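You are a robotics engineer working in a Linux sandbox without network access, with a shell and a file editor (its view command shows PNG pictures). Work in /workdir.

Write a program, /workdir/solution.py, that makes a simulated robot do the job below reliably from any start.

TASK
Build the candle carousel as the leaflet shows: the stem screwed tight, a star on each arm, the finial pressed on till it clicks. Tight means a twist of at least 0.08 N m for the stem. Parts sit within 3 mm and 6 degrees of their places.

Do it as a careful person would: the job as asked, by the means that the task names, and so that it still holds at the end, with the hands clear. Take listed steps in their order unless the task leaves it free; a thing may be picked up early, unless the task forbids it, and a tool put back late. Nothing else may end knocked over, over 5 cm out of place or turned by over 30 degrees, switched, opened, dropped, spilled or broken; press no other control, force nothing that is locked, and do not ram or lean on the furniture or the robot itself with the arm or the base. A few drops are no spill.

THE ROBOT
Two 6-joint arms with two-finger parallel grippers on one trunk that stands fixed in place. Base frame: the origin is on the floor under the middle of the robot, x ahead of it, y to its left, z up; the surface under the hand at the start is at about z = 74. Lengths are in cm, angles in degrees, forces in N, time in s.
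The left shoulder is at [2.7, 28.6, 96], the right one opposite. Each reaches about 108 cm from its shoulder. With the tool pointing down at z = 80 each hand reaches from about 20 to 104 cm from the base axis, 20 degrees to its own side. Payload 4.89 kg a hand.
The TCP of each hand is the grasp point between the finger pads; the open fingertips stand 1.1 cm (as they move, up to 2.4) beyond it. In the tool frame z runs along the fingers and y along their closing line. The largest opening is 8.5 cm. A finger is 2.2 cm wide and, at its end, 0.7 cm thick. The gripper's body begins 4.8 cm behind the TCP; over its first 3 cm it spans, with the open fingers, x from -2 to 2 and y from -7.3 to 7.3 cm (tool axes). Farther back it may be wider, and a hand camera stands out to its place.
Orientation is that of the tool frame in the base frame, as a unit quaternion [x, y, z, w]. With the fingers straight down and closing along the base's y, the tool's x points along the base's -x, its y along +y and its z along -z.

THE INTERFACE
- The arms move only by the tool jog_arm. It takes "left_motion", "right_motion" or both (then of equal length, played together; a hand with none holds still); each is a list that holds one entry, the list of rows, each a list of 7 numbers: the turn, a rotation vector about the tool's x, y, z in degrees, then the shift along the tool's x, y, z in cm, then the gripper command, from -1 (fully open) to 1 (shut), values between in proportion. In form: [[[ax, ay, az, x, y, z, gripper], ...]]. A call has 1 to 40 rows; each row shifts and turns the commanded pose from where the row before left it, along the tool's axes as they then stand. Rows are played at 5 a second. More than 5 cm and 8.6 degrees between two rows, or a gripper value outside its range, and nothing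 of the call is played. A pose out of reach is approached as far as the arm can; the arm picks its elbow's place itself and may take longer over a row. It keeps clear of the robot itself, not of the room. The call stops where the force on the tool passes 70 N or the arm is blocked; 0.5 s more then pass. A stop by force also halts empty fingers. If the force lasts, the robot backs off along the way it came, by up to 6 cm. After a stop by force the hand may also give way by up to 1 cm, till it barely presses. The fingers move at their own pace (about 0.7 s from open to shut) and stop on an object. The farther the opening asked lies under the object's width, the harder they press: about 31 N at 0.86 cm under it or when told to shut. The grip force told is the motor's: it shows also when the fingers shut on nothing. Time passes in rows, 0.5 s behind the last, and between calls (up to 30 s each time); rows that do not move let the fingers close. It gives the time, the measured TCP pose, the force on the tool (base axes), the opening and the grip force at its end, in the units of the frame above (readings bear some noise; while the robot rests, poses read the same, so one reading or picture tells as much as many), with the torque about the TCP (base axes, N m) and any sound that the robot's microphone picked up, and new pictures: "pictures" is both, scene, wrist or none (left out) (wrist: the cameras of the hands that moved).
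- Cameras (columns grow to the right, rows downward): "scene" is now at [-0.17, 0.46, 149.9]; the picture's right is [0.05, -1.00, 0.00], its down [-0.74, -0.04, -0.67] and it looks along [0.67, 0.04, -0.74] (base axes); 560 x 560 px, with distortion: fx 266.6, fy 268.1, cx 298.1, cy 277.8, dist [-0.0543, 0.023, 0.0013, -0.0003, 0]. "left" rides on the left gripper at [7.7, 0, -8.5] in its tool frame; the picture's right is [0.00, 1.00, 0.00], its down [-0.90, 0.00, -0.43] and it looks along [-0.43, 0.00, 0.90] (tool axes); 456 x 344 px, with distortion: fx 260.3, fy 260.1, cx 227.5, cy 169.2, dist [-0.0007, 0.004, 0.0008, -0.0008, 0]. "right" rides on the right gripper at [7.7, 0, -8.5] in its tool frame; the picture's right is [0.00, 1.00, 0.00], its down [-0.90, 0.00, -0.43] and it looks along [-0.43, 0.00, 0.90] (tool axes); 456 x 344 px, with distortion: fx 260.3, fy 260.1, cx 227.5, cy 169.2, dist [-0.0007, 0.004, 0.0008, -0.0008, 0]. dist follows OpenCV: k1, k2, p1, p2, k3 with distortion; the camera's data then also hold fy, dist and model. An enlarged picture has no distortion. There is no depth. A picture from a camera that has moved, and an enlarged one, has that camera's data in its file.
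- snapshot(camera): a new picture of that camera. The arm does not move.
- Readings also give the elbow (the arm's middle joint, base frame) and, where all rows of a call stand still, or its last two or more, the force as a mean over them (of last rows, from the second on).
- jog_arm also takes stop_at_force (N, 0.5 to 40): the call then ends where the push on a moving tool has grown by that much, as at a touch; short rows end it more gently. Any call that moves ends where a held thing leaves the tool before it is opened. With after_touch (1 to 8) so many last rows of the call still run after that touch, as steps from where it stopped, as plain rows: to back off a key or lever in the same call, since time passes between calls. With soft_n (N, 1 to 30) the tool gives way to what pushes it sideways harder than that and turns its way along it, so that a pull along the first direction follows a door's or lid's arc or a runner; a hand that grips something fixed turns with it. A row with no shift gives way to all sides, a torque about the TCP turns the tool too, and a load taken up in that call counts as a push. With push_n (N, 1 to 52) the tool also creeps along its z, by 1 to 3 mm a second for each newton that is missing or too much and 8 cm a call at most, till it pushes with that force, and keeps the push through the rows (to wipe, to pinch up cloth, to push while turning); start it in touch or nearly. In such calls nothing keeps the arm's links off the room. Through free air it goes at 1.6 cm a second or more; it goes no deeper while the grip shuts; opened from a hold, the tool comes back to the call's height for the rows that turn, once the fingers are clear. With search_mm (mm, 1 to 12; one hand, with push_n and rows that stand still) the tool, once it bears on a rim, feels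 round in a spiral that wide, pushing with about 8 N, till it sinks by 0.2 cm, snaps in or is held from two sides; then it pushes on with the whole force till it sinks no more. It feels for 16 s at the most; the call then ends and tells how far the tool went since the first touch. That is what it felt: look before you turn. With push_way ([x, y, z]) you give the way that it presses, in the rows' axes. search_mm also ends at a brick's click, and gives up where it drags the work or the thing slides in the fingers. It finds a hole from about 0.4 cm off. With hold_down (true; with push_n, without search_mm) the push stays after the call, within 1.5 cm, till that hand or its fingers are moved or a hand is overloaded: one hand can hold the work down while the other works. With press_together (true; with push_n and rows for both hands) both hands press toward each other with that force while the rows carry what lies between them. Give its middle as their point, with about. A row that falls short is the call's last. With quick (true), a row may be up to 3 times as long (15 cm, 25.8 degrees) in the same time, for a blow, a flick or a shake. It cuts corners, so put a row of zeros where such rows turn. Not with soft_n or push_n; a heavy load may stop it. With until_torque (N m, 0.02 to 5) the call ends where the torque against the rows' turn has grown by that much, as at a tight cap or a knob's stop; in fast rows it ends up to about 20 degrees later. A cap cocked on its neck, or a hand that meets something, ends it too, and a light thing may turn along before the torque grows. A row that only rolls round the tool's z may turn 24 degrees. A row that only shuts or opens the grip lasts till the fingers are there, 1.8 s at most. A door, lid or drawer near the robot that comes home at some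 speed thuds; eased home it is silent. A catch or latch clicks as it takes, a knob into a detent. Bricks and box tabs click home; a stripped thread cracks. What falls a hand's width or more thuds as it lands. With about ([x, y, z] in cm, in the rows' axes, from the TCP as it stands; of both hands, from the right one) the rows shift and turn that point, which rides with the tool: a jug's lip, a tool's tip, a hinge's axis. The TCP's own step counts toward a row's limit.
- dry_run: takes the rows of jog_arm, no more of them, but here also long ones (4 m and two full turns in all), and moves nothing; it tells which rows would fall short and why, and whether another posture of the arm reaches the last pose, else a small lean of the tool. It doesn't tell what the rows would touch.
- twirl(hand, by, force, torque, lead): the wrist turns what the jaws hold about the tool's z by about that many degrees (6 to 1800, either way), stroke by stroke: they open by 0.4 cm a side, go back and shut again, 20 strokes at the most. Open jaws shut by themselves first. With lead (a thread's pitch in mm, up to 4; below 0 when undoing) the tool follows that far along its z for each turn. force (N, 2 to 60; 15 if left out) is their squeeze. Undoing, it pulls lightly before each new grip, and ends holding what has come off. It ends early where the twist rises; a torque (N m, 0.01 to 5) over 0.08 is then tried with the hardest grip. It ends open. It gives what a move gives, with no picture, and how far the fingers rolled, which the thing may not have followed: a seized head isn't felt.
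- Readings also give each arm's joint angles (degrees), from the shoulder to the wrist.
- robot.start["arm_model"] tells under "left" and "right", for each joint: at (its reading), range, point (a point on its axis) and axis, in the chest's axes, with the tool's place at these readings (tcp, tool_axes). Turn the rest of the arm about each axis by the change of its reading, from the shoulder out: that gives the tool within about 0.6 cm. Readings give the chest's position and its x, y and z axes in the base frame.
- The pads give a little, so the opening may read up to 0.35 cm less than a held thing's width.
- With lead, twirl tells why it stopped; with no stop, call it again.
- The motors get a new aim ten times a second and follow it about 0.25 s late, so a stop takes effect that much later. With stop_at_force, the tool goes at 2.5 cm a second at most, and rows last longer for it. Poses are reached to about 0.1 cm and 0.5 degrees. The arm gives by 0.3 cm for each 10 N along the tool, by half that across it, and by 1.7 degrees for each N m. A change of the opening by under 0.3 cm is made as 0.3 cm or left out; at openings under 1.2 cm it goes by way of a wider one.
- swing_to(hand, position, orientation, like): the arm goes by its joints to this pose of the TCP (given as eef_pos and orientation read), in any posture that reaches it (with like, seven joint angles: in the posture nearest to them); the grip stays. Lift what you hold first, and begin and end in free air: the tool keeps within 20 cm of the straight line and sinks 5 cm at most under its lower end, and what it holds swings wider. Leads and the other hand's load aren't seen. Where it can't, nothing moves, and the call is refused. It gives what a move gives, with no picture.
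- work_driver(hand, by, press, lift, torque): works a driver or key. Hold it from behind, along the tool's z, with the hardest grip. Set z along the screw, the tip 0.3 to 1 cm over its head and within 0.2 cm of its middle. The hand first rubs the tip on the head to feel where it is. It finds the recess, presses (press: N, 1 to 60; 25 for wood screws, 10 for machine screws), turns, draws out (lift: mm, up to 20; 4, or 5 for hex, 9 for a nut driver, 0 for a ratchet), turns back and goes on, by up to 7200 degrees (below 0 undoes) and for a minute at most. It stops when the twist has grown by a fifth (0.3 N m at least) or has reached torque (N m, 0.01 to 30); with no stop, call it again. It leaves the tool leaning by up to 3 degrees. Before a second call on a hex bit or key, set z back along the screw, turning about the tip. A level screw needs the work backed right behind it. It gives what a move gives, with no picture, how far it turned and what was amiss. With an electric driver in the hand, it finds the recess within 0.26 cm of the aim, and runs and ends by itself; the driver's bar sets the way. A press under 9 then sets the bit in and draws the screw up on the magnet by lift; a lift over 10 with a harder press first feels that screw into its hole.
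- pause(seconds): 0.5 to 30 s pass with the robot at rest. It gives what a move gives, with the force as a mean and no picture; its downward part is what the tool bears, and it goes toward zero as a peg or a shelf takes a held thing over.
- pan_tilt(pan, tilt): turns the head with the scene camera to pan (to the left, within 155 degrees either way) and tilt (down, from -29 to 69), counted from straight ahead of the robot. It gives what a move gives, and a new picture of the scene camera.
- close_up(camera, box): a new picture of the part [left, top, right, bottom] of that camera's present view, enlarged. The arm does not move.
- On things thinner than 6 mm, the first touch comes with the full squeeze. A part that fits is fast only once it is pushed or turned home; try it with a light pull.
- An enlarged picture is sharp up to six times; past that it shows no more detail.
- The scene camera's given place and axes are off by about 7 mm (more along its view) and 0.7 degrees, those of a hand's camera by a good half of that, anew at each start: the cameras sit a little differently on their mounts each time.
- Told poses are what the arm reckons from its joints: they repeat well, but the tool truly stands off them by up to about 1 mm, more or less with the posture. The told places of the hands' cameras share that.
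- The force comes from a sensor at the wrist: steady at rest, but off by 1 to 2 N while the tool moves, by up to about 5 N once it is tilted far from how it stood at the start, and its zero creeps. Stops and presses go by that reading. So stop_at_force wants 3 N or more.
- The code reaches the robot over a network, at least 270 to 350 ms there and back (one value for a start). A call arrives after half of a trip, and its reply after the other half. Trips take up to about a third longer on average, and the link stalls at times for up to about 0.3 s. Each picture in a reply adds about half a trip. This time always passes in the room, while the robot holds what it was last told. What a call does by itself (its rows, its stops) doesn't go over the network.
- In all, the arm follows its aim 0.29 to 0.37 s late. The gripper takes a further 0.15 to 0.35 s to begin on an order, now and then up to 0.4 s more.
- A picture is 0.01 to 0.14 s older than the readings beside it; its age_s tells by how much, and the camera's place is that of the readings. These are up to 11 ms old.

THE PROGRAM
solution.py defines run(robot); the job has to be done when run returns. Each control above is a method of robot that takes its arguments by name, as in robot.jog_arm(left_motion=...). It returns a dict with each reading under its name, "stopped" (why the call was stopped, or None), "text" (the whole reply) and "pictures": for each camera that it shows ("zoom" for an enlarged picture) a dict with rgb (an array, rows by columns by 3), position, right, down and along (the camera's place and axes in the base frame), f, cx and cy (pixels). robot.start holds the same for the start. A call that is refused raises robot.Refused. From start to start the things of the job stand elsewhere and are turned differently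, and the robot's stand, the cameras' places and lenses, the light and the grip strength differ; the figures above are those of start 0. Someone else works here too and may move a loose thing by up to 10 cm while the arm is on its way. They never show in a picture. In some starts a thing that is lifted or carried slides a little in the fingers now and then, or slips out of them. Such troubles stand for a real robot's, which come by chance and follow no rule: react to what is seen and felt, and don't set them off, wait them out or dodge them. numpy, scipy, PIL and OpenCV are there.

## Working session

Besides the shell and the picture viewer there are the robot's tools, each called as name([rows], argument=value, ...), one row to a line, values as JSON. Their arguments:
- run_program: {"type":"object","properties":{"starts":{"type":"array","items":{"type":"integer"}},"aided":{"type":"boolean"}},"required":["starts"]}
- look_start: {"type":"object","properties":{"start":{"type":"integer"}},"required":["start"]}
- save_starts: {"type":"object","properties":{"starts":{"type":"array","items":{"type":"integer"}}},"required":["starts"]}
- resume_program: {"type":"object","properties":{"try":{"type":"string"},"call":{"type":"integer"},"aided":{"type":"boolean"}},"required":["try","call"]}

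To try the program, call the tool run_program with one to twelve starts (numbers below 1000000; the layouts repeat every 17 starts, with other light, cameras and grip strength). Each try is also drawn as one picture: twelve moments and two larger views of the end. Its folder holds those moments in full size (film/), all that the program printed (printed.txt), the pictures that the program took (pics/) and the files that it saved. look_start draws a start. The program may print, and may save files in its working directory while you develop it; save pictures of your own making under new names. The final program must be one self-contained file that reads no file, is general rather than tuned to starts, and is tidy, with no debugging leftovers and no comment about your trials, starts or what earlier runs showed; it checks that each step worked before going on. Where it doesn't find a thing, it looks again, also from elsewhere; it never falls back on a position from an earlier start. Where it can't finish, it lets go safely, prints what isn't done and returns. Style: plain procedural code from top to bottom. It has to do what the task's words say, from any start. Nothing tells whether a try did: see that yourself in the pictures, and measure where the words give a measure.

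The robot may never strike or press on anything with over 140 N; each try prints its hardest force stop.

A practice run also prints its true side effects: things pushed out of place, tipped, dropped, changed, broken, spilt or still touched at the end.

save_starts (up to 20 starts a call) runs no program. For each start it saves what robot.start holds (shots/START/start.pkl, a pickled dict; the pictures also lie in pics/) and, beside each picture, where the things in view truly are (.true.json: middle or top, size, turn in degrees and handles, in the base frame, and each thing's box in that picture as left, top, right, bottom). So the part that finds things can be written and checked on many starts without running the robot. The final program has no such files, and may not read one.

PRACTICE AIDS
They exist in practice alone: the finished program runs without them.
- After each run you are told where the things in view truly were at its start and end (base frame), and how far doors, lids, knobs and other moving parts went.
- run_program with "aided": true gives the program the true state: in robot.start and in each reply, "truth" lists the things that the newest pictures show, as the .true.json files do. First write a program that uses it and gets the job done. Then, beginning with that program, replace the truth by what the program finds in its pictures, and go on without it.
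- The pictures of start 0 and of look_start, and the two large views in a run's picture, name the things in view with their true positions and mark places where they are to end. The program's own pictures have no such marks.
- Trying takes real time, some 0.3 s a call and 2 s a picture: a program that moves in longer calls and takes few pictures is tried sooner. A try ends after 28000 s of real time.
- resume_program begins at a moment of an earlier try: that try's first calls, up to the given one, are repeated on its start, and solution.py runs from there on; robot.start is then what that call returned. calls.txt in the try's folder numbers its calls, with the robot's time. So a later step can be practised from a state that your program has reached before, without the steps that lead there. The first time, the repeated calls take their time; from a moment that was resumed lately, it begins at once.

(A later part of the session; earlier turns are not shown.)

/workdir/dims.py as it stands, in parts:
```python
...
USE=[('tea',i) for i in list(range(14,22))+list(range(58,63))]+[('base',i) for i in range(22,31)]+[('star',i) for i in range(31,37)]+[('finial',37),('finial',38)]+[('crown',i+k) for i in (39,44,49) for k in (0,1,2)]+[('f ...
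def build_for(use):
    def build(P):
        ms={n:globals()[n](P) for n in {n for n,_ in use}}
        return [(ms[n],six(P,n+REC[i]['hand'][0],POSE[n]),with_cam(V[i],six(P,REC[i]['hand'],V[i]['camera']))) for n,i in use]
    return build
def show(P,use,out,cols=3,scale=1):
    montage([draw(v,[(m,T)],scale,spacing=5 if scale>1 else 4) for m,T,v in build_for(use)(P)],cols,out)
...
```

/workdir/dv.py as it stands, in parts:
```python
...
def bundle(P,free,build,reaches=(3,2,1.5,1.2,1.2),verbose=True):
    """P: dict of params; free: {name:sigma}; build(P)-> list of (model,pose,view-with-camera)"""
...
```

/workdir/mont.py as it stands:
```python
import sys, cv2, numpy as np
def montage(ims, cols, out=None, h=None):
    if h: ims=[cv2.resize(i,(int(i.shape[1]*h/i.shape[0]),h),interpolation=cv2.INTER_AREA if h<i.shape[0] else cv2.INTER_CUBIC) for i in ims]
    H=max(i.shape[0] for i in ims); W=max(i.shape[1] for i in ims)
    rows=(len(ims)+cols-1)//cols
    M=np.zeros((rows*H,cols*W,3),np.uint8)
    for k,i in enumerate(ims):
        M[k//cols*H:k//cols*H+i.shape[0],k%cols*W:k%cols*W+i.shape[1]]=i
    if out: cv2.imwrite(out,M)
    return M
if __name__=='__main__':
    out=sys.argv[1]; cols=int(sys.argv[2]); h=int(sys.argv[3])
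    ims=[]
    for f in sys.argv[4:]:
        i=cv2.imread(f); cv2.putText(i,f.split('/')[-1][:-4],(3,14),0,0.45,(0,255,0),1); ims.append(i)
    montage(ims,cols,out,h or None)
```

```bash
cd /workdir && cat src/geom.py src/edges.py dv.py
```

```text
import cv2
import numpy as np
from scipy.spatial.transform import Rotation

# ---------------------------------------------------------------- geometry

UP = np.array([0.0, 0.0, 1.0])


def frame(place=(0, 0, 0), axes=None):
    """A pose as a 4 x 4 matrix."""
    pose = np.eye(4)
    pose[:3, 3] = place
    if axes is not None:
        pose[:3, :3] = axes
    return pose


def turn(vector):
    """The rotation matrix of a rotation vector in degrees."""
    return Rotation.from_rotvec(vector, degrees=True).as_matrix()


def upright(place, yaw=0.0):
    return frame(place, turn([0, 0, yaw]))


def shifted(pose, shift):
    return frame(pose[:3, 3] + shift, pose[:3, :3])


def carry(pose, points):
    return np.asarray(points, float) @ pose[:3, :3].T + pose[:3, 3]


def heading(angle):
    return np.array([np.cos(np.radians(angle)), np.sin(np.radians(angle)), 0.0])


def azimuth(vector):
    return float(np.degrees(np.arctan2(vector[1], vector[0])))


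def yaw_of(pose):
    return azimuth(pose[:3, 0])


def tilt_of(pose):
    return float(np.degrees(np.arccos(np.clip(pose[2, 2], -1, 1))))


def wrap(angle, period=360.0):
    return (angle + period / 2) % period - period / 2


def flat_distance(a, b):
    return float(np.hypot(a[0] - b[0], a[1] - b[1]))


# ---------------------------------------------------------------- matching shapes to pictures


def make_view(picture, camera):
    """A picture with its camera's pose and its colour gradients."""
    rgb = picture["rgb"].astype(np.float32)
    grey = rgb.mean(axis=2)
    planes = np.dstack([grey, 0.7 * (rgb[..., 0] - rgb[..., 2]), 0.7 * (rgb[..., 0] - rgb[..., 1])])
    planes = cv2.GaussianBlur(planes, (0, 0), 1.0)
    scale = 8 * (cv2.GaussianBlur(grey, (0, 0), 8) + 25)[..., None]
    return {"rgb": rgb, "camera": camera, "f": picture["f"],
            "middle": np.array([picture["cx"], picture["cy"]]),
            "gx": cv2.Sobel(planes, cv2.CV_32F, 1, 0) / scale,
            "gy": cv2.Sobel(planes, cv2.CV_32F, 0, 1) / scale,
            "masked": np.zeros(grey.shape, np.uint8)}


def project(view, points):
    local = (np.asarray(points, float) - view["camera"][:3, 3]) @ view["camera"][:3, :3]
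    return view["middle"] + view["f"] * local[..., :2] / np.maximum(local[..., 2:], 0.5)


def sample(image, pixels):
    pixels = pixels.astype(np.float32)
    return cv2.remap(image, pixels[..., 0], pixels[..., 1], cv2.INTER_LINEAR, borderMode=cv2.BORDER_REPLICATE)


def mask_out(view, points):
    """Keep the matcher off the part of a view that these points enclose."""
    pixels = np.clip(project(view, points), -5000, 5000).astype(np.int32)
    cv2.fillConvexPoly(view["masked"], cv2.convexHull(pixels), 1)


def is_hidden(points, eye, solids):
    """Which points lie behind one of the upright tubes, seen from the eye."""
    if not solids:
        return np.zeros(len(points), bool)
    rays = (eye - points) / np.linalg.norm(eye - points, axis=1, keepdims=True)
    steps = np.concatenate([np.geomspace(0.06, 0.7, 8), np.arange(0.9, 13, 0.3)])
    way = points[:, None] + rays[:, None] * steps[:, None]
    hidden = np.zeros(len(points), bool)
    for x, y, inner, outer, low, high in solids:
        radius = np.hypot(way[..., 0] - x, way[..., 1] - y)
        hidden |= ((radius >= inner) & (radius < outer - 0.012)
                   & (way[..., 2] > low + 0.012) & (way[..., 2] < high - 0.012)).any(axis=1)
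    return hidden


def outline(model, pose, view, spacing=5.0):
    """The visible edges of a model: points in its own frame, their pixels and their normals."""
    eye = carry(np.linalg.inv(pose), view["camera"][:3, 3])
    step = spacing * np.linalg.norm(eye - model["middle"]) / view["f"]
    points, ways, lines = [np.zeros((0, 3))], [np.zeros((0, 3))], list(model["lines"])
    for x, y, z, radius in model["rings"]:
        angles = np.linspace(0, 2 * np.pi, max(8, int(2 * np.pi * radius / step)), endpoint=False)
        cos, sin = np.cos(angles), np.sin(angles)
        points.append(np.column_stack([x + radius * cos, y + radius * sin, z + 0 * cos]))
        ways.append(np.column_stack([-sin, cos, 0 * cos]))
    for x, y, z0, r0, z1, r1 in model["walls"]:
        cosine = (r0 + (r1 - r0) * (eye[2] - z0) / (z1 - z0)) / max(flat_distance(eye, (x, y)), 1e-6)
        if abs(cosine) < 1:
            for side in (-1, 1):
                out = heading(azimuth(eye - [x, y, 0]) + side * np.degrees(np.arccos(cosine)))
                lines.append((r0 * out + [x, y, z0], r1 * out + [x, y, z1]))
    for start, end in lines:
        along = np.subtract(end, start)
        count = max(1, int(np.linalg.norm(along) / step))
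        points.append(start + np.outer((np.arange(count) + 0.5) / count, along))
        ways.append(np.tile(along / np.linalg.norm(along), (count, 1)))
    points, ways = np.vstack(points), np.vstack(ways)
    pixels = project(view, carry(pose, points))
    tangents = project(view, carry(pose, points + 0.01 * ways)) - pixels
    normals = tangents[:, ::-1] * [-1, 1] / (np.linalg.norm(tangents, axis=1, keepdims=True) + 1e-9)
    height, width = view["masked"].shape
    keep = ((pixels > 3) & (pixels < [width - 4, height - 4])).all(axis=1)
    keep[keep] = view["masked"][pixels[keep, 1].astype(int), pixels[keep, 0].astype(int)] == 0
    keep[keep] = ~is_hidden(points[keep], eye, model["solids"])
    return points[keep], pixels[keep], normals[keep]


def edge_strength(gx, gy, nx, ny):
    """How clearly the colour changes along a normal and not across it."""
    along = np.linalg.norm(gx * nx + gy * ny, axis=-1)
    across = np.linalg.norm(gy * nx - gx * ny, axis=-1)
    return along, np.maximum(along - across - 0.004, 0)


def nearest_edges(view, pixels, normals, reach):
    """For each outline point the offset along its normal to the likeliest edge, and its weight."""
    offsets = np.arange(-2.5 * reach - 1, 2.5 * reach + 1.01, 0.5)
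    spots = pixels[:, None] + normals[:, None] * offsets[:, None]
    tangents = (normals[:, ::-1] * [1, -1])[:, None]
    gx, gy = (sum(sample(view[key], spots + k * tangents) for k in (-1.5, 0, 1.5)) / 3 for key in ("gx", "gy"))
    along, clear = edge_strength(gx, gy, normals[:, :1, None], normals[:, 1:, None])
    before, here, after = along[:, :-2], along[:, 1:-1], along[:, 2:]
    weights = ((here >= before) & (here > after)) * (clear / (clear + 0.02))[:, 1:-1]
    fine = offsets[1:-1] + 0.25 * (after - before) / np.maximum(2 * here - before - after, 1e-9)
    best = np.argmax(weights * np.exp(-0.5 * (offsets[1:-1] / reach) ** 2), axis=1)
    rows = np.arange(len(pixels))
    return np.clip(fine[rows, best], -20, 20), weights[rows, best]


def support(model, pose, view):
    """The share of a model's outline that a view bears out, from 0 to 1."""
    _, pixels, normals = outline(model, pose, view)
    if len(pixels) < 15:
        return 0.0
    offsets, weights = nearest_edges(view, pixels, normals, 1.2)
    return float(np.mean(weights * np.exp(-0.5 * (offsets / 1.2) ** 2)))


def refine(pairs, guess, slack, about=(0, 0, 0), reaches=(4, 3, 2, 1.5, 1.2, 1.2), prior=None):
    """Fit one pose to (model, view) pairs.

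    slack: how far the pose may be from the prior, in cm along and in degrees about its own axes."""
    prior = guess if prior is None else prior
    pivot, slack = np.array(about, float), np.maximum(np.array(slack, float), 1e-4)

    def pose_of(change):
        axes = turn(change[3:])
        return prior @ frame(change[:3] + pivot - axes @ pivot, axes)

    start = np.linalg.inv(prior) @ guess
    change = np.concatenate([carry(start, pivot) - pivot, Rotation.from_matrix(start[:3, :3]).as_rotvec(degrees=True)])
    for reach in reaches:
        pose = pose_of(change)
        nudged = [pose_of(change + 0.01 * unit) for unit in np.eye(6)]
        slopes, offsets, weights = [np.zeros((0, 6))], [[]], [[]]
        for model, view in pairs:
            points, pixels, normals = outline(model, pose, view)
            if len(points) >= 10:
                offset, weight = nearest_edges(view, pixels, normals, reach)
                slopes.append(np.column_stack([((project(view, carry(other, points)) - pixels) * normals).sum(axis=1)
                                               for other in nudged]) / 0.01)
                offsets.append(offset)
                weights.append(weight * min(1.0, 100 / len(points)))
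        slopes, offsets, weights = np.vstack(slopes), np.concatenate(offsets), np.concatenate(weights)
        step = np.zeros(6)
        for _ in range(6):
            trust = weights / (1 + ((offsets - slopes @ step) / (0.7 * reach)) ** 2) ** 2
            step = np.linalg.solve((slopes.T * trust) @ slopes + np.diag(slack ** -2),
                                   slopes.T @ (trust * offsets) - change / slack ** 2)
        change = change + step
    return pose_of(change)


def slide_to_match(model, poses, view, reach):
    """The best of these poses, each slid across the view by up to reach (cm), at its own depth."""
    camera = view["camera"]
    depth = (carry(poses[0], model["middle"]) - camera[:3, 3]) @ camera[:3, 2]
    span = int(np.clip(reach * view["f"] / depth, 3, 200))
    if "maps" not in view:
        view["maps"] = []
        for angle in np.arange(12) * np.pi / 12:
            clear = edge_strength(view["gx"], view["gy"], np.cos(angle), np.sin(angle))[1].astype(np.float32)
            strong = cv2.dilate(clear / (clear + 0.025), np.ones((3, 3), np.uint8))
            view["maps"].append(np.pad(strong - 0.6 * cv2.blur(strong, (21, 21)), 200))
    best = (-np.inf, poses[0])
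    for pose in poses:
        _, pixels, normals = outline(model, pose, view, 7.0)
        bins = np.round(np.arctan2(normals[:, 1], normals[:, 0]) * 12 / np.pi).astype(int) % 12
        total = np.zeros((2 * span + 1, 2 * span + 1), np.float32)
        for (u, v), k in zip(np.round(pixels).astype(int) + 200, bins):
            total += view["maps"][k][v - span:v + span + 1, u - span:u + span + 1]
        _, score, _, spot = cv2.minMaxLoc(total / (len(pixels) + 10))
        if score > best[0]:
            best = (score, shifted(pose, camera[:3, :2] @ (np.array(spot) - span) * depth / view["f"]))
    return best[1]


"""dev helpers"""
import pickle,sys
from mont import montage
for f in ('geom','edges'): exec(open(f'/workdir/src/{f}.py').read())
np.set_printoptions(precision=3,suppress=True,linewidth=170)
AXL=np.array([-0.4295,0,0.9031]);AXL/=np.linalg.norm(AXL)
MOUNT0=frame([7.68,0,-8.46],np.array([[0,1,0],[-AXL[2],0,AXL[0]],AXL]).T)
def told_cam(p):
    M=np.array([p['right'],p['down'],p['along']]).T
    u,_,v=np.linalg.svd(M)
    return frame(p['position'],u@v)
def mk(rings=(),walls=(),lines=(),solids=(),middle=(0,0,0)):
    return dict(rings=list(rings),walls=list(walls),lines=list(lines),solids=list(solids),middle=np.array(middle,float))
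def draw(view,items,scale=2,gain=1.3,flip=True,crop=None,spacing=4):
    im=cv2.convertScaleAbs(view['rgb'][:,:,::-1],alpha=gain)
    im=cv2.resize(im,None,fx=scale,fy=scale,interpolation=cv2.INTER_CUBIC)
    for k,(m,T) in enumerate(items):
        _,px,n=outline(m,T,view,spacing)
        for p in px:
            q=((p+0.5)*scale-0.5).round().astype(int)
            im[q[1]:q[1]+(2 if scale>1 else 1),q[0]:q[0]+(2 if scale>1 else 1)]=[(0,255,0),(255,0,255),(255,255,0)][k%3]
    if crop: im=im[crop[1]*scale:crop[3]*scale,crop[0]*scale:crop[2]*scale]
    return im[::-1,::-1].copy() if flip else im
from scipy.spatial import cKDTree
def bundle(P,free,build,reaches=(3,2,1.5,1.2,1.2),verbose=True):
    """P: dict of params; free: {name:sigma}; build(P)-> list of (model,pose,view-with-camera)"""
    names=list(free); P0=dict(P); P=dict(P); sig=np.array([free[n] for n in names])
    for reach in reaches:
        items=build(P); nud=[build({**P,n:P[n]+0.002}) for n in names]
        J=[];O=[];W=[];idx=[]
        for k,(m,T,v) in enumerate(items):
            pts,px,nr=outline(m,T,v)
            if len(pts)<10: continue
            o,w=nearest_edges(v,px,nr,reach); cols=[]
            for it in nud:
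                m2,T2,v2=it[k]; q=pts
                if m2 is not m and repr(m2)!=repr(m):
                    q=outline({**m2,'solids':[]},T,v)[0]; d,ii=cKDTree(q).query(pts); q=np.where(d[:,None]<0.01,q[ii],pts)
                cols.append(((project(v2,carry(T2,q))-px)*nr).sum(1)/0.002)
            J.append(np.column_stack(cols));O.append(o);W.append(w*min(1,100/len(pts)));idx+= [k]*len(o)
        J=np.vstack(J);O=np.concatenate(O);W=np.concatenate(W);idx=np.array(idx)
        ch=np.array([P[n]-P0[n] for n in names]);st=np.zeros(len(names))
        for _ in range(8):
            t=W/(1+((O-J@st)/(0.7*reach))**2)**2
            H=(J.T*t)@J+np.diag(sig**-2.)
            st=np.linalg.solve(H,J.T@(t*O)-ch/sig**2)
        for n,s in zip(names,st): P[n]+=s
    sd=np.sqrt(np.diag(np.linalg.inv(H)))
    if verbose:
        print(' '.join(f'{n}={P[n]:.3f}({s:.3f})' for n,s in zip(names,sd)))
        print('support',np.array([support(*i) for i in build(P)]).round(2))
    return P
def six(P,n,base=np.eye(4)): return base@frame([P.get(n+k,0) for k in 'xyz'],turn([P.get(n+'r'+k,0) for k in 'xyz']))
def sixfree(n,a,b): return {**{n+k:a for k in 'xyz'},**{n+'r'+k:b for k in 'xyz'}}
def with_cam(v,T): return {**v,'camera':T}
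```

```bash
cd /workdir && cat dims.py cal1.py; cat solution.py | tail -120
```

```text
from dv import *
def lathe(profile,x=0,y=0,skip=()):
    rings=[(x,y,z,r) for k,(r,z) in enumerate(profile) if k not in skip]
    walls=[(x,y,z0,r0,z1,r1) for (r0,z0),(r1,z1) in zip(profile,profile[1:]) if z1-z0>0.15]
    solids=[(x,y,0,min(r0,r1),z0,z1) for (r0,z0),(r1,z1) in zip(profile,profile[1:]) if z1>z0]
    return mk(rings,walls,(),solids)
def join(middle,*ms): return mk(*[sum((m[k] for m in ms),[]) for k in ('rings','walls','lines','solids')],middle)
D=dict(tri=1.835,
 bR=7.1,bz0=0.15,bz1=0.75,bRt=6.95,bz=0.9,cR=4.5,co=2.35,coz=1.42,cot=2.27,cit=2.1,ci=2.0,ciz=1.4,cz=1.5,bo0=1.3,bo1=1.2,boz=1.6,st=0.3,stz=2.45,stt=0.15,
 sf=1.1,sfz=1.3,sb=0.75,sbz=1.9,sz1=9.9,sbt=0.65,sn=0.25,snz=14.85,snt=0.1,
 hr=0.8,hz=1.7,hrt=0.7,hole=0.3,aR=6.4,aw=0.2,az0=0.1,az1=0.4,dr=0.6,dz0=0.1,dz1=0.4,pr=0.2,pz=1.3,pzt=1.5,prt=0.05,
 fz=2.3,f0r=0.8,f0w=0.2,f1r=4.2,f1w=1.2,f2r=4.8,f2w=0.5,fzc=0.6,fs=-0.47,
 vr=0.6,vz=1.32,vrt=0.52,vh=0.25,vx=1.0,vw=0.15,vtop=0.95,vcz=-2.75,vR=1.8,vri=0.72,
 nr0=0.72,nbz=0.7,nr=0.75,nbz2=0.75,ncz=1.5,nrt=0.12)
def base(P):
    ms=[lathe([(P['bR'],P['bz0']),(P['bR'],P['bz1']),(P['bRt'],P['bz'])]),lathe([(P['bo0'],P['bz']),(P['bo1'],P['boz'])]),lathe([(P['st'],P['boz']),(P['st'],P['stz']),(P['stt'],2.7)],skip=(1,2))]
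    for a in (0,120,240):
        x,y,_=P['cR']*heading(a)
        ms.append(mk(rings=[(x,y,P['bz'],P['co']),(x,y,P['coz'],P['co']),(x,y,P['cz'],P['cot']),(x,y,P['cz'],P['cit']),(x,y,P['bz'],P['ci'])],solids=[(x,y,P['ci'],P['co'],0.8,P['coz']),(x,y,P['cit'],P['cot'],0.8,P['cz'])]))
    return join((0,0,1.2),*ms)
def tea(P): return mk(rings=[(0,0,1.5,P['tri']),(0,0,1.5,1.9),(0,0,0,1.9)],walls=[(0,0,0,1.9,1.5,1.9)],solids=[(0,0,0,1.9,0,1.5)],middle=(0,0,1.2))
def stem(P): return join((0,0,7),lathe([(P['sf'],0),(P['sf'],P['sfz']),(P['sb'],P['sbz']),(P['sb'],P['sz1']),(P['sbt'],10)],skip=(2,)),lathe([(P['sn'],10),(P['sn'],P['snz']),(P['snt'],15.1)],skip=(1,)))
def crown(P):
    ms=[lathe([(P['hr'],0),(P['hr'],P['hz']),(P['hrt'],1.8)]),mk(rings=[(0,0,1.8,P['hole'])])]
    for a in (0,120,240):
        u=heading(a);w=heading(a+90);x,y,_=P['aR']*u
        ms+=[lathe([(P['dr'],P['dz0']),(P['dr'],P['dz1'])],x,y),lathe([(P['pr'],P['dz1']),(P['pr'],P['pz']),(P['prt'],P['pzt'])],x,y,skip=(1,2))]
        ms.append(mk(lines=[(0.8*u+s*P['aw']*w+z*UP,5.8*u+s*P['aw']*w+z*UP) for s in (-1,1) for z in (P['az1'],)]))
    return join((0,0,1),*ms)
def fan(P):
    ms=[lathe([(P['hr'],0.9),(P['hr'],P['fz']),(P['hrt'],2.4)],skip=(0,)),mk(rings=[(0,0,2.4,P['hole'])])]
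    for a in range(0,360,45):
        u=heading(a);w=heading(a+90)+P['fs']*UP
        c=[r*u+s*ww*w+P['fzc']*UP for s,L in ((1,(0,1,2)),(-1,(2,1,0))) for r,ww in [(P[f'f{k}r'],P[f'f{k}w']) for k in L]]
        ms.append(mk(lines=list(zip(c,c[1:]))))
    return join((0,0,1),*ms)
def star(P):
    c=[np.array([P['vx'],r*np.sin(a),P['vcz']+r*np.cos(a)]) for a,r in zip(np.radians(np.arange(0,361,36)),[P['vR'],P['vri']]*6)]
    L=list(zip(c[1:-1],c[2:-1]))+[(c[1],0.35*c[1]+0.65*c[0]),(c[9],0.35*c[9]+0.65*c[0])]
    L+=[((P['vx'],s*P['vw'],P['vtop']),(P['vx'],s*P['vw'],-1.3)) for s in (-1,1)]+[((P['vx'],-P['vw'],P['vtop']),(P['vx'],P['vw'],P['vtop']))]
    return join((0.4,0,-1),lathe([(P['vr'],0),(P['vr'],P['vz']),(P['vrt'],1.4)]),mk(rings=[(0,0,1.4,P['vh'])],lines=L))
def finial(P): return join((0,0,1.3),lathe([(P['nr0'],0),(P['nr0'],P['nbz'])]),lathe([(P['nr'],P['nbz2']),(P['nr'],P['ncz']),(P['nrt'],2.6)]))
REC=pickle.load(open('rec12.pkl','rb'))
V=[make_view(r['pic'],told_cam(r['pic'])) for r in REC]
POSE=dict(tea=upright([74.1,-16.7,74]),base=upright([92.1,-2.8,74],1),star=upright([93.7,-24.48,80.3],185),finial=upright([78,-40.1,74]),crown=upright([82.4,22.12,75.2],177),fan=upright([83.1,34.1,75.2],177),stem=upright([81.9,12.2,75.2]))
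USE=[('tea',i) for i in list(range(14,22))+list(range(58,63))]+[('base',i) for i in range(22,31)]+[('star',i) for i in range(31,37)]+[('finial',37),('finial',38)]+[('crown',i+k) for i in (39,44,49) for k in (0,1,2)]+[('fan',i+k) for i in (39,44,49) for k in (3,4)]+[('stem',i) for i in range(54,58)]
def build_for(use):
    def build(P):
        ms={n:globals()[n](P) for n in {n for n,_ in use}}
        return [(ms[n],six(P,n+REC[i]['hand'][0],POSE[n]),with_cam(V[i],six(P,REC[i]['hand'],V[i]['camera']))) for n,i in use]
    return build
def show(P,use,out,cols=3,scale=1):
    montage([draw(v,[(m,T)],scale,spacing=5 if scale>1 else 4) for m,T,v in build_for(use)(P)],cols,out)
if __name__=='__main__':
    P=dict(D)
    for h,x in (('right',[-0.401,-0.31,0.013,-0.061,-0.194,-0.057]),('left',[-0.2,-0.05,0.0,-0.3,0,0])):
        P.update({h+k:v for k,v in zip(('x','y','z','rx','ry','rz'),x)})
    for n,i in USE: P.update({k:0 for k in sixfree(n+REC[i]['hand'][0],1,1)})
    P.update(tearx=0.0,tearz=0.14)
    u=[x for x in USE if x[0]=='tea']
    P=bundle(P,{**sixfree('left',.3,.4),**sixfree('right',.3,.4),**{'tea'+h+k:.2 for h in 'lr' for k in 'xyz'}},build_for(u),reaches=(10,8,6,4,3,2,1.5,1))
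    for n in POSE:
        if n=='tea': continue
        u=[x for x in USE if x[0]==n]; h=REC[u[0][1]]['hand'][0]
        P=bundle(P,{**{n+h+k:.2 for k in 'xyz'},n+h+'rz':2},build_for(u),reaches=(10,8,6,4,3,2))
    pickle.dump(P,open('P0.pkl','wb'))
    show(P,[('base',22),('base',23),('base',24),('star',31),('star',34),('finial',38),('crown',49),('crown',50),('crown',51),('fan',47),('stem',56),('stem',57)],'v/a.png',4)
from dv import *
from scipy.optimize import least_squares
REC=pickle.load(open('rec12.pkl','rb'))
# per-view rim centre with rim radii fitted
def tea(P): return mk(rings=[(0,0,1.5,P['ri']),(0,0,1.5,1.9)],middle=(0,0,1.5))
obs={'left':[],'right':[]}
for i,r in enumerate(REC):
    if r['tag']!='tea': continue
    v=make_view(r['pic'],told_cam(r['pic']))
    m=tea({'ri':1.835})
    T=slide_to_match(m,[upright([74.1,-16.7,74])],v,1.0)
    T=refine([(m,v)],T,[1,1,1,0,0,0])
    P=dict(x=T[0,3],y=T[1,3],z=T[2,3],ri=1.835)
    P=bundle(P,dict(x=1,y=1,z=1,ri=.1),lambda P:[(tea(P),upright([P['x'],P['y'],P['z']]),v)],reaches=(1.5,1,1),verbose=False)
    c=carry(np.linalg.inv(v['camera']),[P['x'],P['y'],P['z']+1.5])
    print(i,round(P['ri'],3),c)
    obs[r['hand']].append((r,v['camera'],c))
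out={}
for h in obs:
  for mode in ('cam','tool'):
    def res(x):
        D=frame(x[:3],turn(x[3:6]));R=[]
        for r,C,c in obs[h]:
            if mode=='tool':
                Rt=(C@np.linalg.inv(MOUNT0))[:3,:3]; C=frame(r['pos'],Rt)@MOUNT0
            q=carry(np.linalg.inv(C@D),x[6:9]); u=c/np.linalg.norm(c); e=q-c*x[9]
            R.append(np.r_[e-u*(e@u),0.3*(e@u)])
        return np.r_[np.ravel(R),x[3:6]*0.01,(x[9]-1)*1]
    s=least_squares(res,np.r_[np.zeros(6),74.1,-16.7,75.5,1])
    print(h,mode,s.x,'rms',np.sqrt(np.mean(s.fun**2)).round(4)); out[h,mode]=s.x
    if mode=='cam': print(s.fun[:-4].reshape(-1,4).T)
pickle.dump(out,open('cal1.pkl','wb'))
def Rz(a): return Rot.from_euler('z',a,degrees=True).as_matrix()
def down(yaw=0,pitch=0):
    return Rz(yaw)@Rot.from_euler('y',-pitch,degrees=True).as_matrix()@np.diag([-1.,1,-1])
def gv(gap): return float(np.clip(1-2*gap/8.5,-1,1))
def show(h,tag=''):
    r=S['r']
    ex=[l[:160] for l in r['text'].split('\n') if not l.startswith(('left_','right_','chest','head','time','left joints','right joints','stopped in row'))]
    print(f"{tag:8s} t{r['time']} {h[0]} p{r[h+'_eef_pos']} F{r.get(h+'_mean force',r[h+'_wrist_force'])} T{r[h+'_torque']} gap {r[h+'_finger_gap']} g{r[h+'_grip_force']}".replace(', ',' '), (r['stopped'] or '')[:70], ex or '')
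def rows_to(h,p1,R1,step=4.0,ang=8.0):
    p0,R0=CMD[h]
    rv=Rot.from_matrix(R0.T@R1).as_rotvec(degrees=True)
    n=int(max(1,np.ceil(np.linalg.norm(p1-p0)/step),np.ceil(np.linalg.norm(rv)/ang)))
    rows=[];R=R0
    for i in range(n):
        rows.append([*(rv/n),*(R.T@(p1-p0)/n),G[h]])
        R=R@Rot.from_rotvec(rv/n,degrees=True).as_matrix()
    return [[float(x) for x in r] for r in rows]
def jog(h,rows,**k):
    r=note(S['robot'].jog_arm(**{h+'_motion':[rows]},**k))
    p,R=CMD[h]
    for w in rows:
        p=p+R@np.array(w[3:6]); R=R@Rot.from_rotvec(w[:3],degrees=True).as_matrix()
    CMD[h]=(p,R)
    if r['stopped'] or 'push_n' in k or 'soft_n' in k or np.linalg.norm(p-pose(h)[0])>0.4: CMD[h]=pose(h)
    return r
def go(h,p,R=None,step=4.0,tag='go',**k):
    p=np.array(p,float)
    if R is None: R=CMD[h][1]
    rows=rows_to(h,p,R,step)
    for i in range(0,len(rows),40):
        r=jog(h,rows[i:i+40],**k)
    q,Q=pose(h)
    
    if k or np.linalg.norm(q-p)>0.2 or tag!='go': show(h,tag)
    if np.linalg.norm(q-p)>0.2 and not k: print('      err',(q-p).round(2),Rot.from_matrix(Q@R.T).as_rotvec(degrees=True).round(2),'J',r[h+'_joint angles'])
    return r
def by(h,d,**k): return go(h,CMD[h][0]+np.array(d,float),**k)
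def grip(h,gap):
    G[h]=gv(gap)
    r=jog(h,[[0,0,0,0,0,0,G[h]]]); show(h,f'grip {gap}')
    return r
def rest(h,t=0.5):
    note(S['robot'].pause(seconds=t)); show(h,'pause')
def ext(gap): return np.interp(gap,[0,1.5,2.5,4,6,8.5],[2.4,2.38,2.33,2.2,1.85,1.1])
def tcp_for(tip,R,gap): return np.array(tip,float)-ext(gap)*R[:,2]
CAM=np.array([7.7,0,-8.5]);AX=np.array([-0.43,0,0.903]);DN=np.array([-0.903,0,-0.43])
def look_pose(target,dist,yaw,pitch,up=0):
    R=down(yaw,pitch)
    d=AX-np.tan(np.radians(up))*DN; d/=np.linalg.norm(d)
    return np.array(target)-R@(CAM+d*dist),R
def zoom_at(h,target,size):
    p,R=pose(h)
    q=R.T@(np.array(target)-p)-CAM
    z=q@AX; u=227.5+260.3*q[1]/z; v=169.2+260.3*(q@DN)/z
    w=min(456,max(76,260.3*size/z)); hh=w*344/456
    u=np.clip(u,w/2,456-w/2); v=np.clip(v,hh/2,344-hh/2)
    return note(S['robot'].close_up(camera=h,box=[int(u-w/2),int(v-hh/2),int(u+w/2),int(v+hh/2)]))
def snap(c): return note(S['robot'].snapshot(camera=c))
def truth(name,near=None):
    L=[t for t in S['truth'] if name in t['name']]
    if near is not None: L.sort(key=lambda t:np.linalg.norm(np.array(t['centre'][:2])-np.array(near)[:2]))
    if L: print('   truth',name,L[0]['centre'],L[0]['yaw'],L[0]['tilt'],L[0]['foot_top_z'])
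    else: print('   truth',name,'not seen')
    return L[0] if L else None
def xy(t,z): return np.array([*t['centre'][:2],z])
def dirn(a): return np.array([np.cos(np.radians(a)),np.sin(np.radians(a)),0])
REC=[]
def rec(h,r,tag):
    p=r['pictures']; p=p.get('zoom') or p[h]
    q=S['r']
    REC.append(dict(tag=tag,hand=h,pic=p,pos=q[h+'_eef_pos'],quat=q[h+'_orientation'],gap=q[h+'_finger_gap'],J=q[h+'_joint angles'],truth=r.get('truth')))
def view(h,t,dist,yaw,pitch,zs,tag,up=5,safe=96):
    p,R=look_pose(t,dist,yaw,pitch,up)
    q,_=pose(h)
    if safe:
        if q[2]<safe: go(h,[q[0],q[1],safe])
        go(h,[p[0],p[1],max(p[2],safe)],R)
    go(h,p,R); rest(h)
    for z,s in zs: rec(h,zoom_at(h,z,s),tag)
def fingers(h):
    rb=S['robot']
    grip(h,8.5); rest(h)
    rec(h,note(rb.close_up(camera=h,box=[60,205,170,315])),'f')
    rec(h,note(rb.close_up(camera=h,box=[286,205,396,315])),'f')
    for g in (6,4,2.5,1.2):
        grip(h,g); rest(h); w=g*22+50
        rec(h,note(rb.close_up(camera=h,box=[228-w/2,190,228+w/2,300])),'f')
    grip(h,0); rest(h)
    rec(h,note(rb.close_up(camera=h,box=[180,190,276,286])),'f')
    grip(h,8.5)
def run(robot):
    begin(robot)
    T={n:[np.array(t['centre']) for t in S['truth'] if n in t['name']] for n in ('base','tea','crown','fan','stem','finial','star charm')}
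    go('left',[60,35,100],down(0,20))
    go('right',[60,-30,95],down(0,20))
    fingers('left'); fingers('right')
    h='right'; c=T['tea'][0]+[0,0,0.7]
    for d,y,p in [(20,0,0),(20,70,5),(20,140,5),(20,-70,5),(20,-140,5),(32,0,-20),(21,0,35),(21,70,30)]:
        view(h,c,d,y,p,[(c,8)],'tea',safe=0 if (y,p)!=(0,0) else 96)
    c=T['base'][0]
    for d,y,p in [(22,0,20),(22,40,15),(22,-20,35)]:
        view(h,c,d,y,p,[(c,19),(c+[0,0,.5],6),(c+4.5*dirn(121),7)],'base',safe=92)
    c=T['star charm'][1]
    for d,y,p in [(20,0,25),(20,45,25),(22,-45,35)]:
        view(h,c,d,y,p,[(c,9),(c+[0,0,2],5)],'star',safe=92)
    c=T['finial'][0]
    for d,y,p in [(18,0,10),(18,70,30)]:
        view(h,c,d,y,p,[(c,5)],'finial',safe=92)
    go('right',[60,-35,100],down(0,20))
    h='left'; c=T['crown'][0]+[1.6,0,0]
    for d,y,p in [(24,0,5),(24,-50,20),(24,30,35)]:
        view(h,c,d,y,p,[(c,17),(c+[0,0,.4],5),(c+6.4*dirn(177),5),(T['fan'][0],13),(T['fan'][0]+[0,0,.6],5)],'crown',safe=98)
    c=T['stem'][0]
    for d,y,p in [(26,-40,25),(26,20,35)]:
        view(h,c,d,y,p,[(c+[0,0,-6.2],6),(c+[0,0,5],7)],'stem',safe=100)
    go(h,[70,20,104],down(0,0))
    c=T['tea'][0]+[0,0,0.7]
    for d,y,p in [(26,-60,10),(26,-110,10),(26,0,10),(26,50,0),(26,-60,35)]:
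        view(h,c,d,y,p,[(c,8)],'tea',safe=0 if (y,p)!=(-60,10) else 100)
    pickle.dump(REC,open('rec.pkl','wb'))
```

```bash
cd /workdir && ls start0/pics runs/* | head -150
```

```text
runs/002_start0:
calls.txt
film
film.png
pics
printed.txt
solution.py

runs/003_start0:
calls.txt
film
film.png
pics
printed.txt
solution.py

runs/004_start0:
calls.txt
film
film.png
pics
printed.txt
solution.py

runs/005_start0:
calls.txt
film
film.png
pics
printed.txt
solution.py

runs/006_start0:
calls.txt
film
film.png
pics
printed.txt
solution.py

runs/007_start0:
calls.txt
film
film.png
pics
printed.txt
solution.py

runs/008_start0:
calls.txt
film
film.png
pics
printed.txt
solution.py

runs/009_start0:
calls.txt
film
film.png
pics
printed.txt
solution.py

runs/010_start0:
calls.txt
film
film.png
pics
printed.txt
solution.py

runs/011_start0:
calls.txt
film
film.png
pics
printed.txt
solution.py

runs/012_start0:
calls.txt
film
film.png
pics
printed.txt
rec.pkl
solution.py

start0/pics:
000_left.json
000_left.png
000_right.json
000_right.png
000_scene.json
000_scene.png
```

View /workdir/v/a.png

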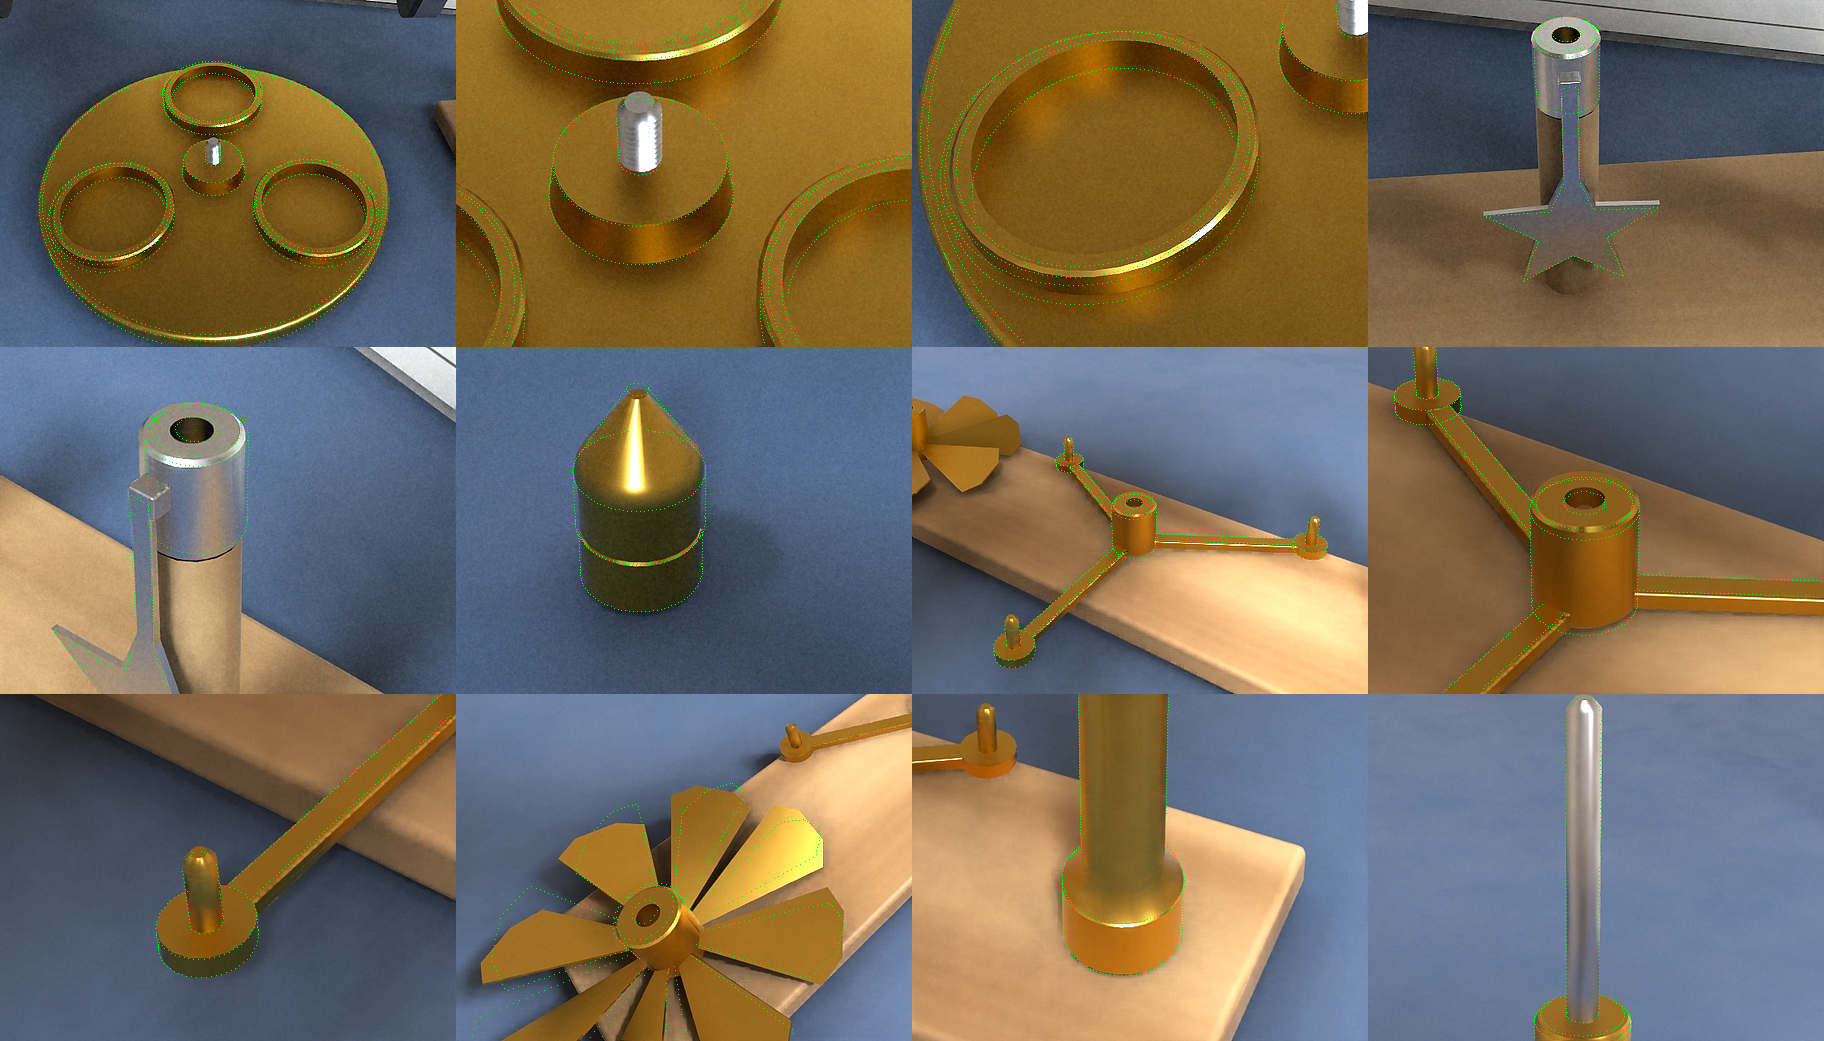

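View /workdir/start0/pics/000_scene.png

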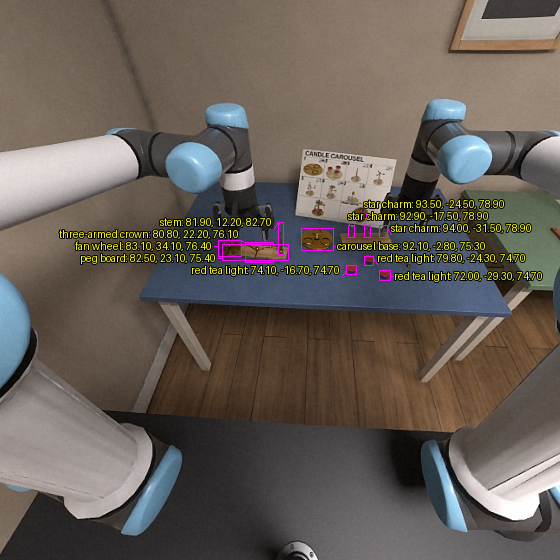

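```bash
cd /workdir && cat > d2.py <<'E'
from dims import *
P=pickle.load(open('P0.pkl','rb'))
P.update(cR=4.35,fs=0.47)
u=[x for x in USE if x[0]=='base']
fr={**{'baser'+k:.2 for k in 'xy'},'baserrz':2,'cR':.2,'co':.1,'cot':.1,'cit':.1,'ci':.1,'bR':.1,'bRt':.1,'bz0':.2,'bz1':.1,'cz':.1,'coz':.1,'bo0':.1,'bo1':.1,'boz':.1,'baserz':0.2}
P=bundle(P,{k:fr[k] for k in ['baserx','basery','baserrz','cR','baserz']},build_for(u),reaches=(6,4,3,2))
P=bundle(P,fr,build_for(u),reaches=(3,2,1.5,1.2,1.2))
show(P,[('base',i) for i in range(22,31)],'v/a.png',3,1)
pickle.dump(P,open('P1.pkl','wb'))
E
time python3 d2.py
```

```text
baserx=0.053(0.004) basery=-0.027(0.002) baserrz=-0.200(0.039) cR=4.425(0.002) baserz=0.062(0.004)
support [0.4  0.42 0.23 0.4  0.4  0.25 0.43 0.36 0.25]
baserx=0.051(0.003) basery=-0.025(0.002) baserrz=-0.089(0.034) cR=4.399(0.002) co=2.311(0.003) cot=2.250(0.003) cit=1.989(0.003) ci=1.973(0.007) bR=7.167(0.005) bRt=7.064(0.007) bz0=0.227(0.020) bz1=0.772(0.013) cz=1.482(0.006) coz=1.418(0.007) bo0=1.307(0.007) bo1=1.203(0.005) boz=1.592(0.008) baserz=0.065(0.006)
support [0.64 0.52 0.5  0.64 0.53 0.45 0.62 0.51 0.51]
real	0m12.446s
user	0m12.053s
sys	0m0.971s
```

View /workdir/v/a.png

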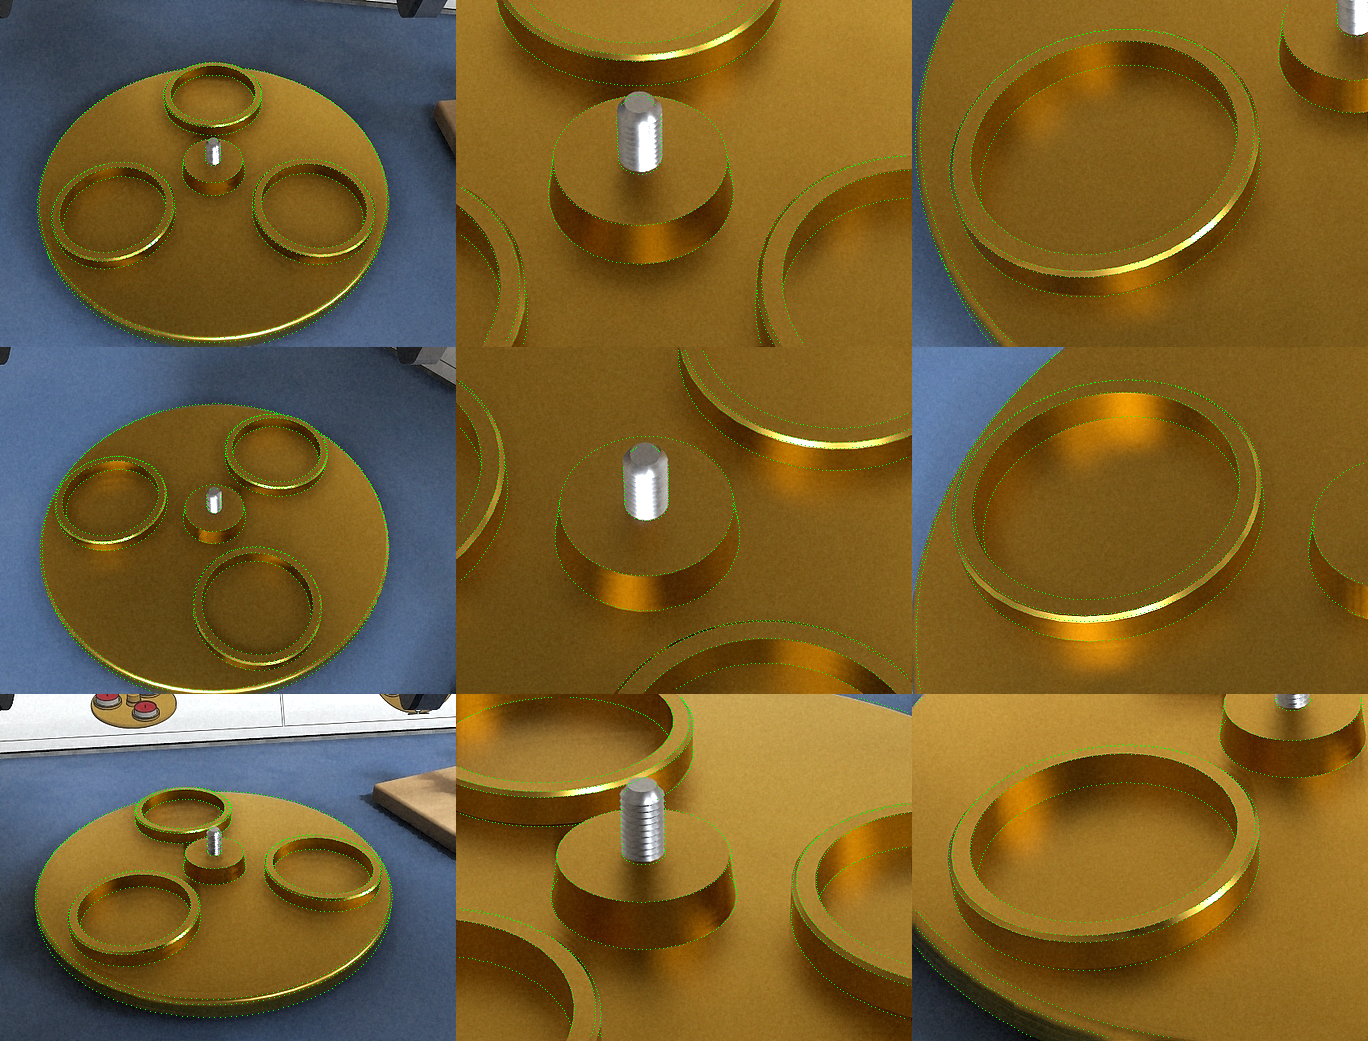

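```bash
cd /workdir && cat > d3.py <<'E'
from dims import *
P=pickle.load(open('P1.pkl','rb'))
def fit(n,h,fr,re=(4,3,2,1.5,1.2,1.2)):
    global P
    u=[x for x in USE if x[0]==n]
    P=bundle(P,{**{n+h+k:.2 for k in 'xyz'},n+h+'rz':2,**{k:(.15 if k!='fs' else .2) for k in fr.split()}},build_for(u),reaches=re)
fit('crown','l','hr hz hrt hole aR aw az1 dr dz0 dz1 pr pz pzt')
fit('fan','l','fz f0w f1r f1w f2r f2w fzc fs',re=(10,8,6,4,3,2,1.5,1.2))
fit('star','r','vr vz vrt vh vx vw vtop vcz vR vri')
fit('finial','r','nr0 nbz nr nbz2 ncz nrt')
fit('stem','l','sf sfz sb sbz sz1 sbt sn snz snt')
show(P,[('crown',39),('crown',50),('crown',51),('fan',42),('fan',47),('fan',52),('star',31),('star',32),('star',34),('star',35),('finial',37),('stem',54)],'v/a.png',4,1)
pickle.dump(P,open('P2.pkl','wb'))
E
time python3 d3.py
```

```text
crownlx=0.094(0.002) crownly=0.005(0.002) crownlz=-0.112(0.005) crownlrz=-0.175(0.019) hr=0.797(0.003) hz=1.735(0.008) hrt=0.739(0.004) hole=0.293(0.005) aR=6.404(0.003) aw=0.223(0.002) az1=0.298(0.006) dr=0.594(0.002) dz0=0.002(0.009) dz1=0.323(0.007) pr=0.200(0.003) pz=1.272(0.029) pzt=1.504(0.024)
support [0.63 0.65 0.52 0.64 0.63 0.68 0.63 0.59 0.68]
fanlx=0.139(0.003) fanly=-0.001(0.002) fanlz=-0.109(0.006) fanlrz=-0.487(0.033) fz=2.334(0.008) f0w=0.215(0.003) f1r=4.300(0.012) f1w=1.142(0.005) f2r=4.803(0.008) f2w=0.550(0.020) fzc=0.674(0.006) fs=0.450(0.004)
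support [0.75 0.73 0.74 0.76 0.61 0.6 ]
starrx=-0.036(0.003) starry=0.077(0.002) starrz=0.030(0.003) starrrz=-0.245(0.120) vr=0.623(0.002) vz=1.341(0.004) vrt=0.561(0.003) vh=0.251(0.004) vx=0.918(0.004) vw=0.139(0.003) vtop=1.016(0.010) vcz=-2.720(0.006) vR=1.805(0.019) vri=0.790(0.006)
support [0.64 0.58 0.61 0.62 0.61 0.58]
finialrx=0.071(0.003) finialry=-0.029(0.003) finialrz=0.086(0.009) finialrrz=0.000(2.000) nr0=0.696(0.004) nbz=0.685(0.008) nr=0.729(0.003) nbz2=0.778(0.011) ncz=1.591(0.010) nrt=0.076(0.010)
support [0.46 0.53]
stemlx=-0.129(0.003) stemly=-0.066(0.002) stemlz=-0.087(0.005) stemlrz=0.001(2.000) sf=1.084(0.003) sfz=1.286(0.010) sb=0.747(0.002) sbz=1.883(0.091) sz1=9.953(0.010) sbt=0.699(0.004) sn=0.250(0.002) snz=14.893(0.052) snt=0.131(0.028)
support [0.72 0.67 0.63 0.65]
real	0m24.577s
user	0m23.821s
sys	0m0.927s
```

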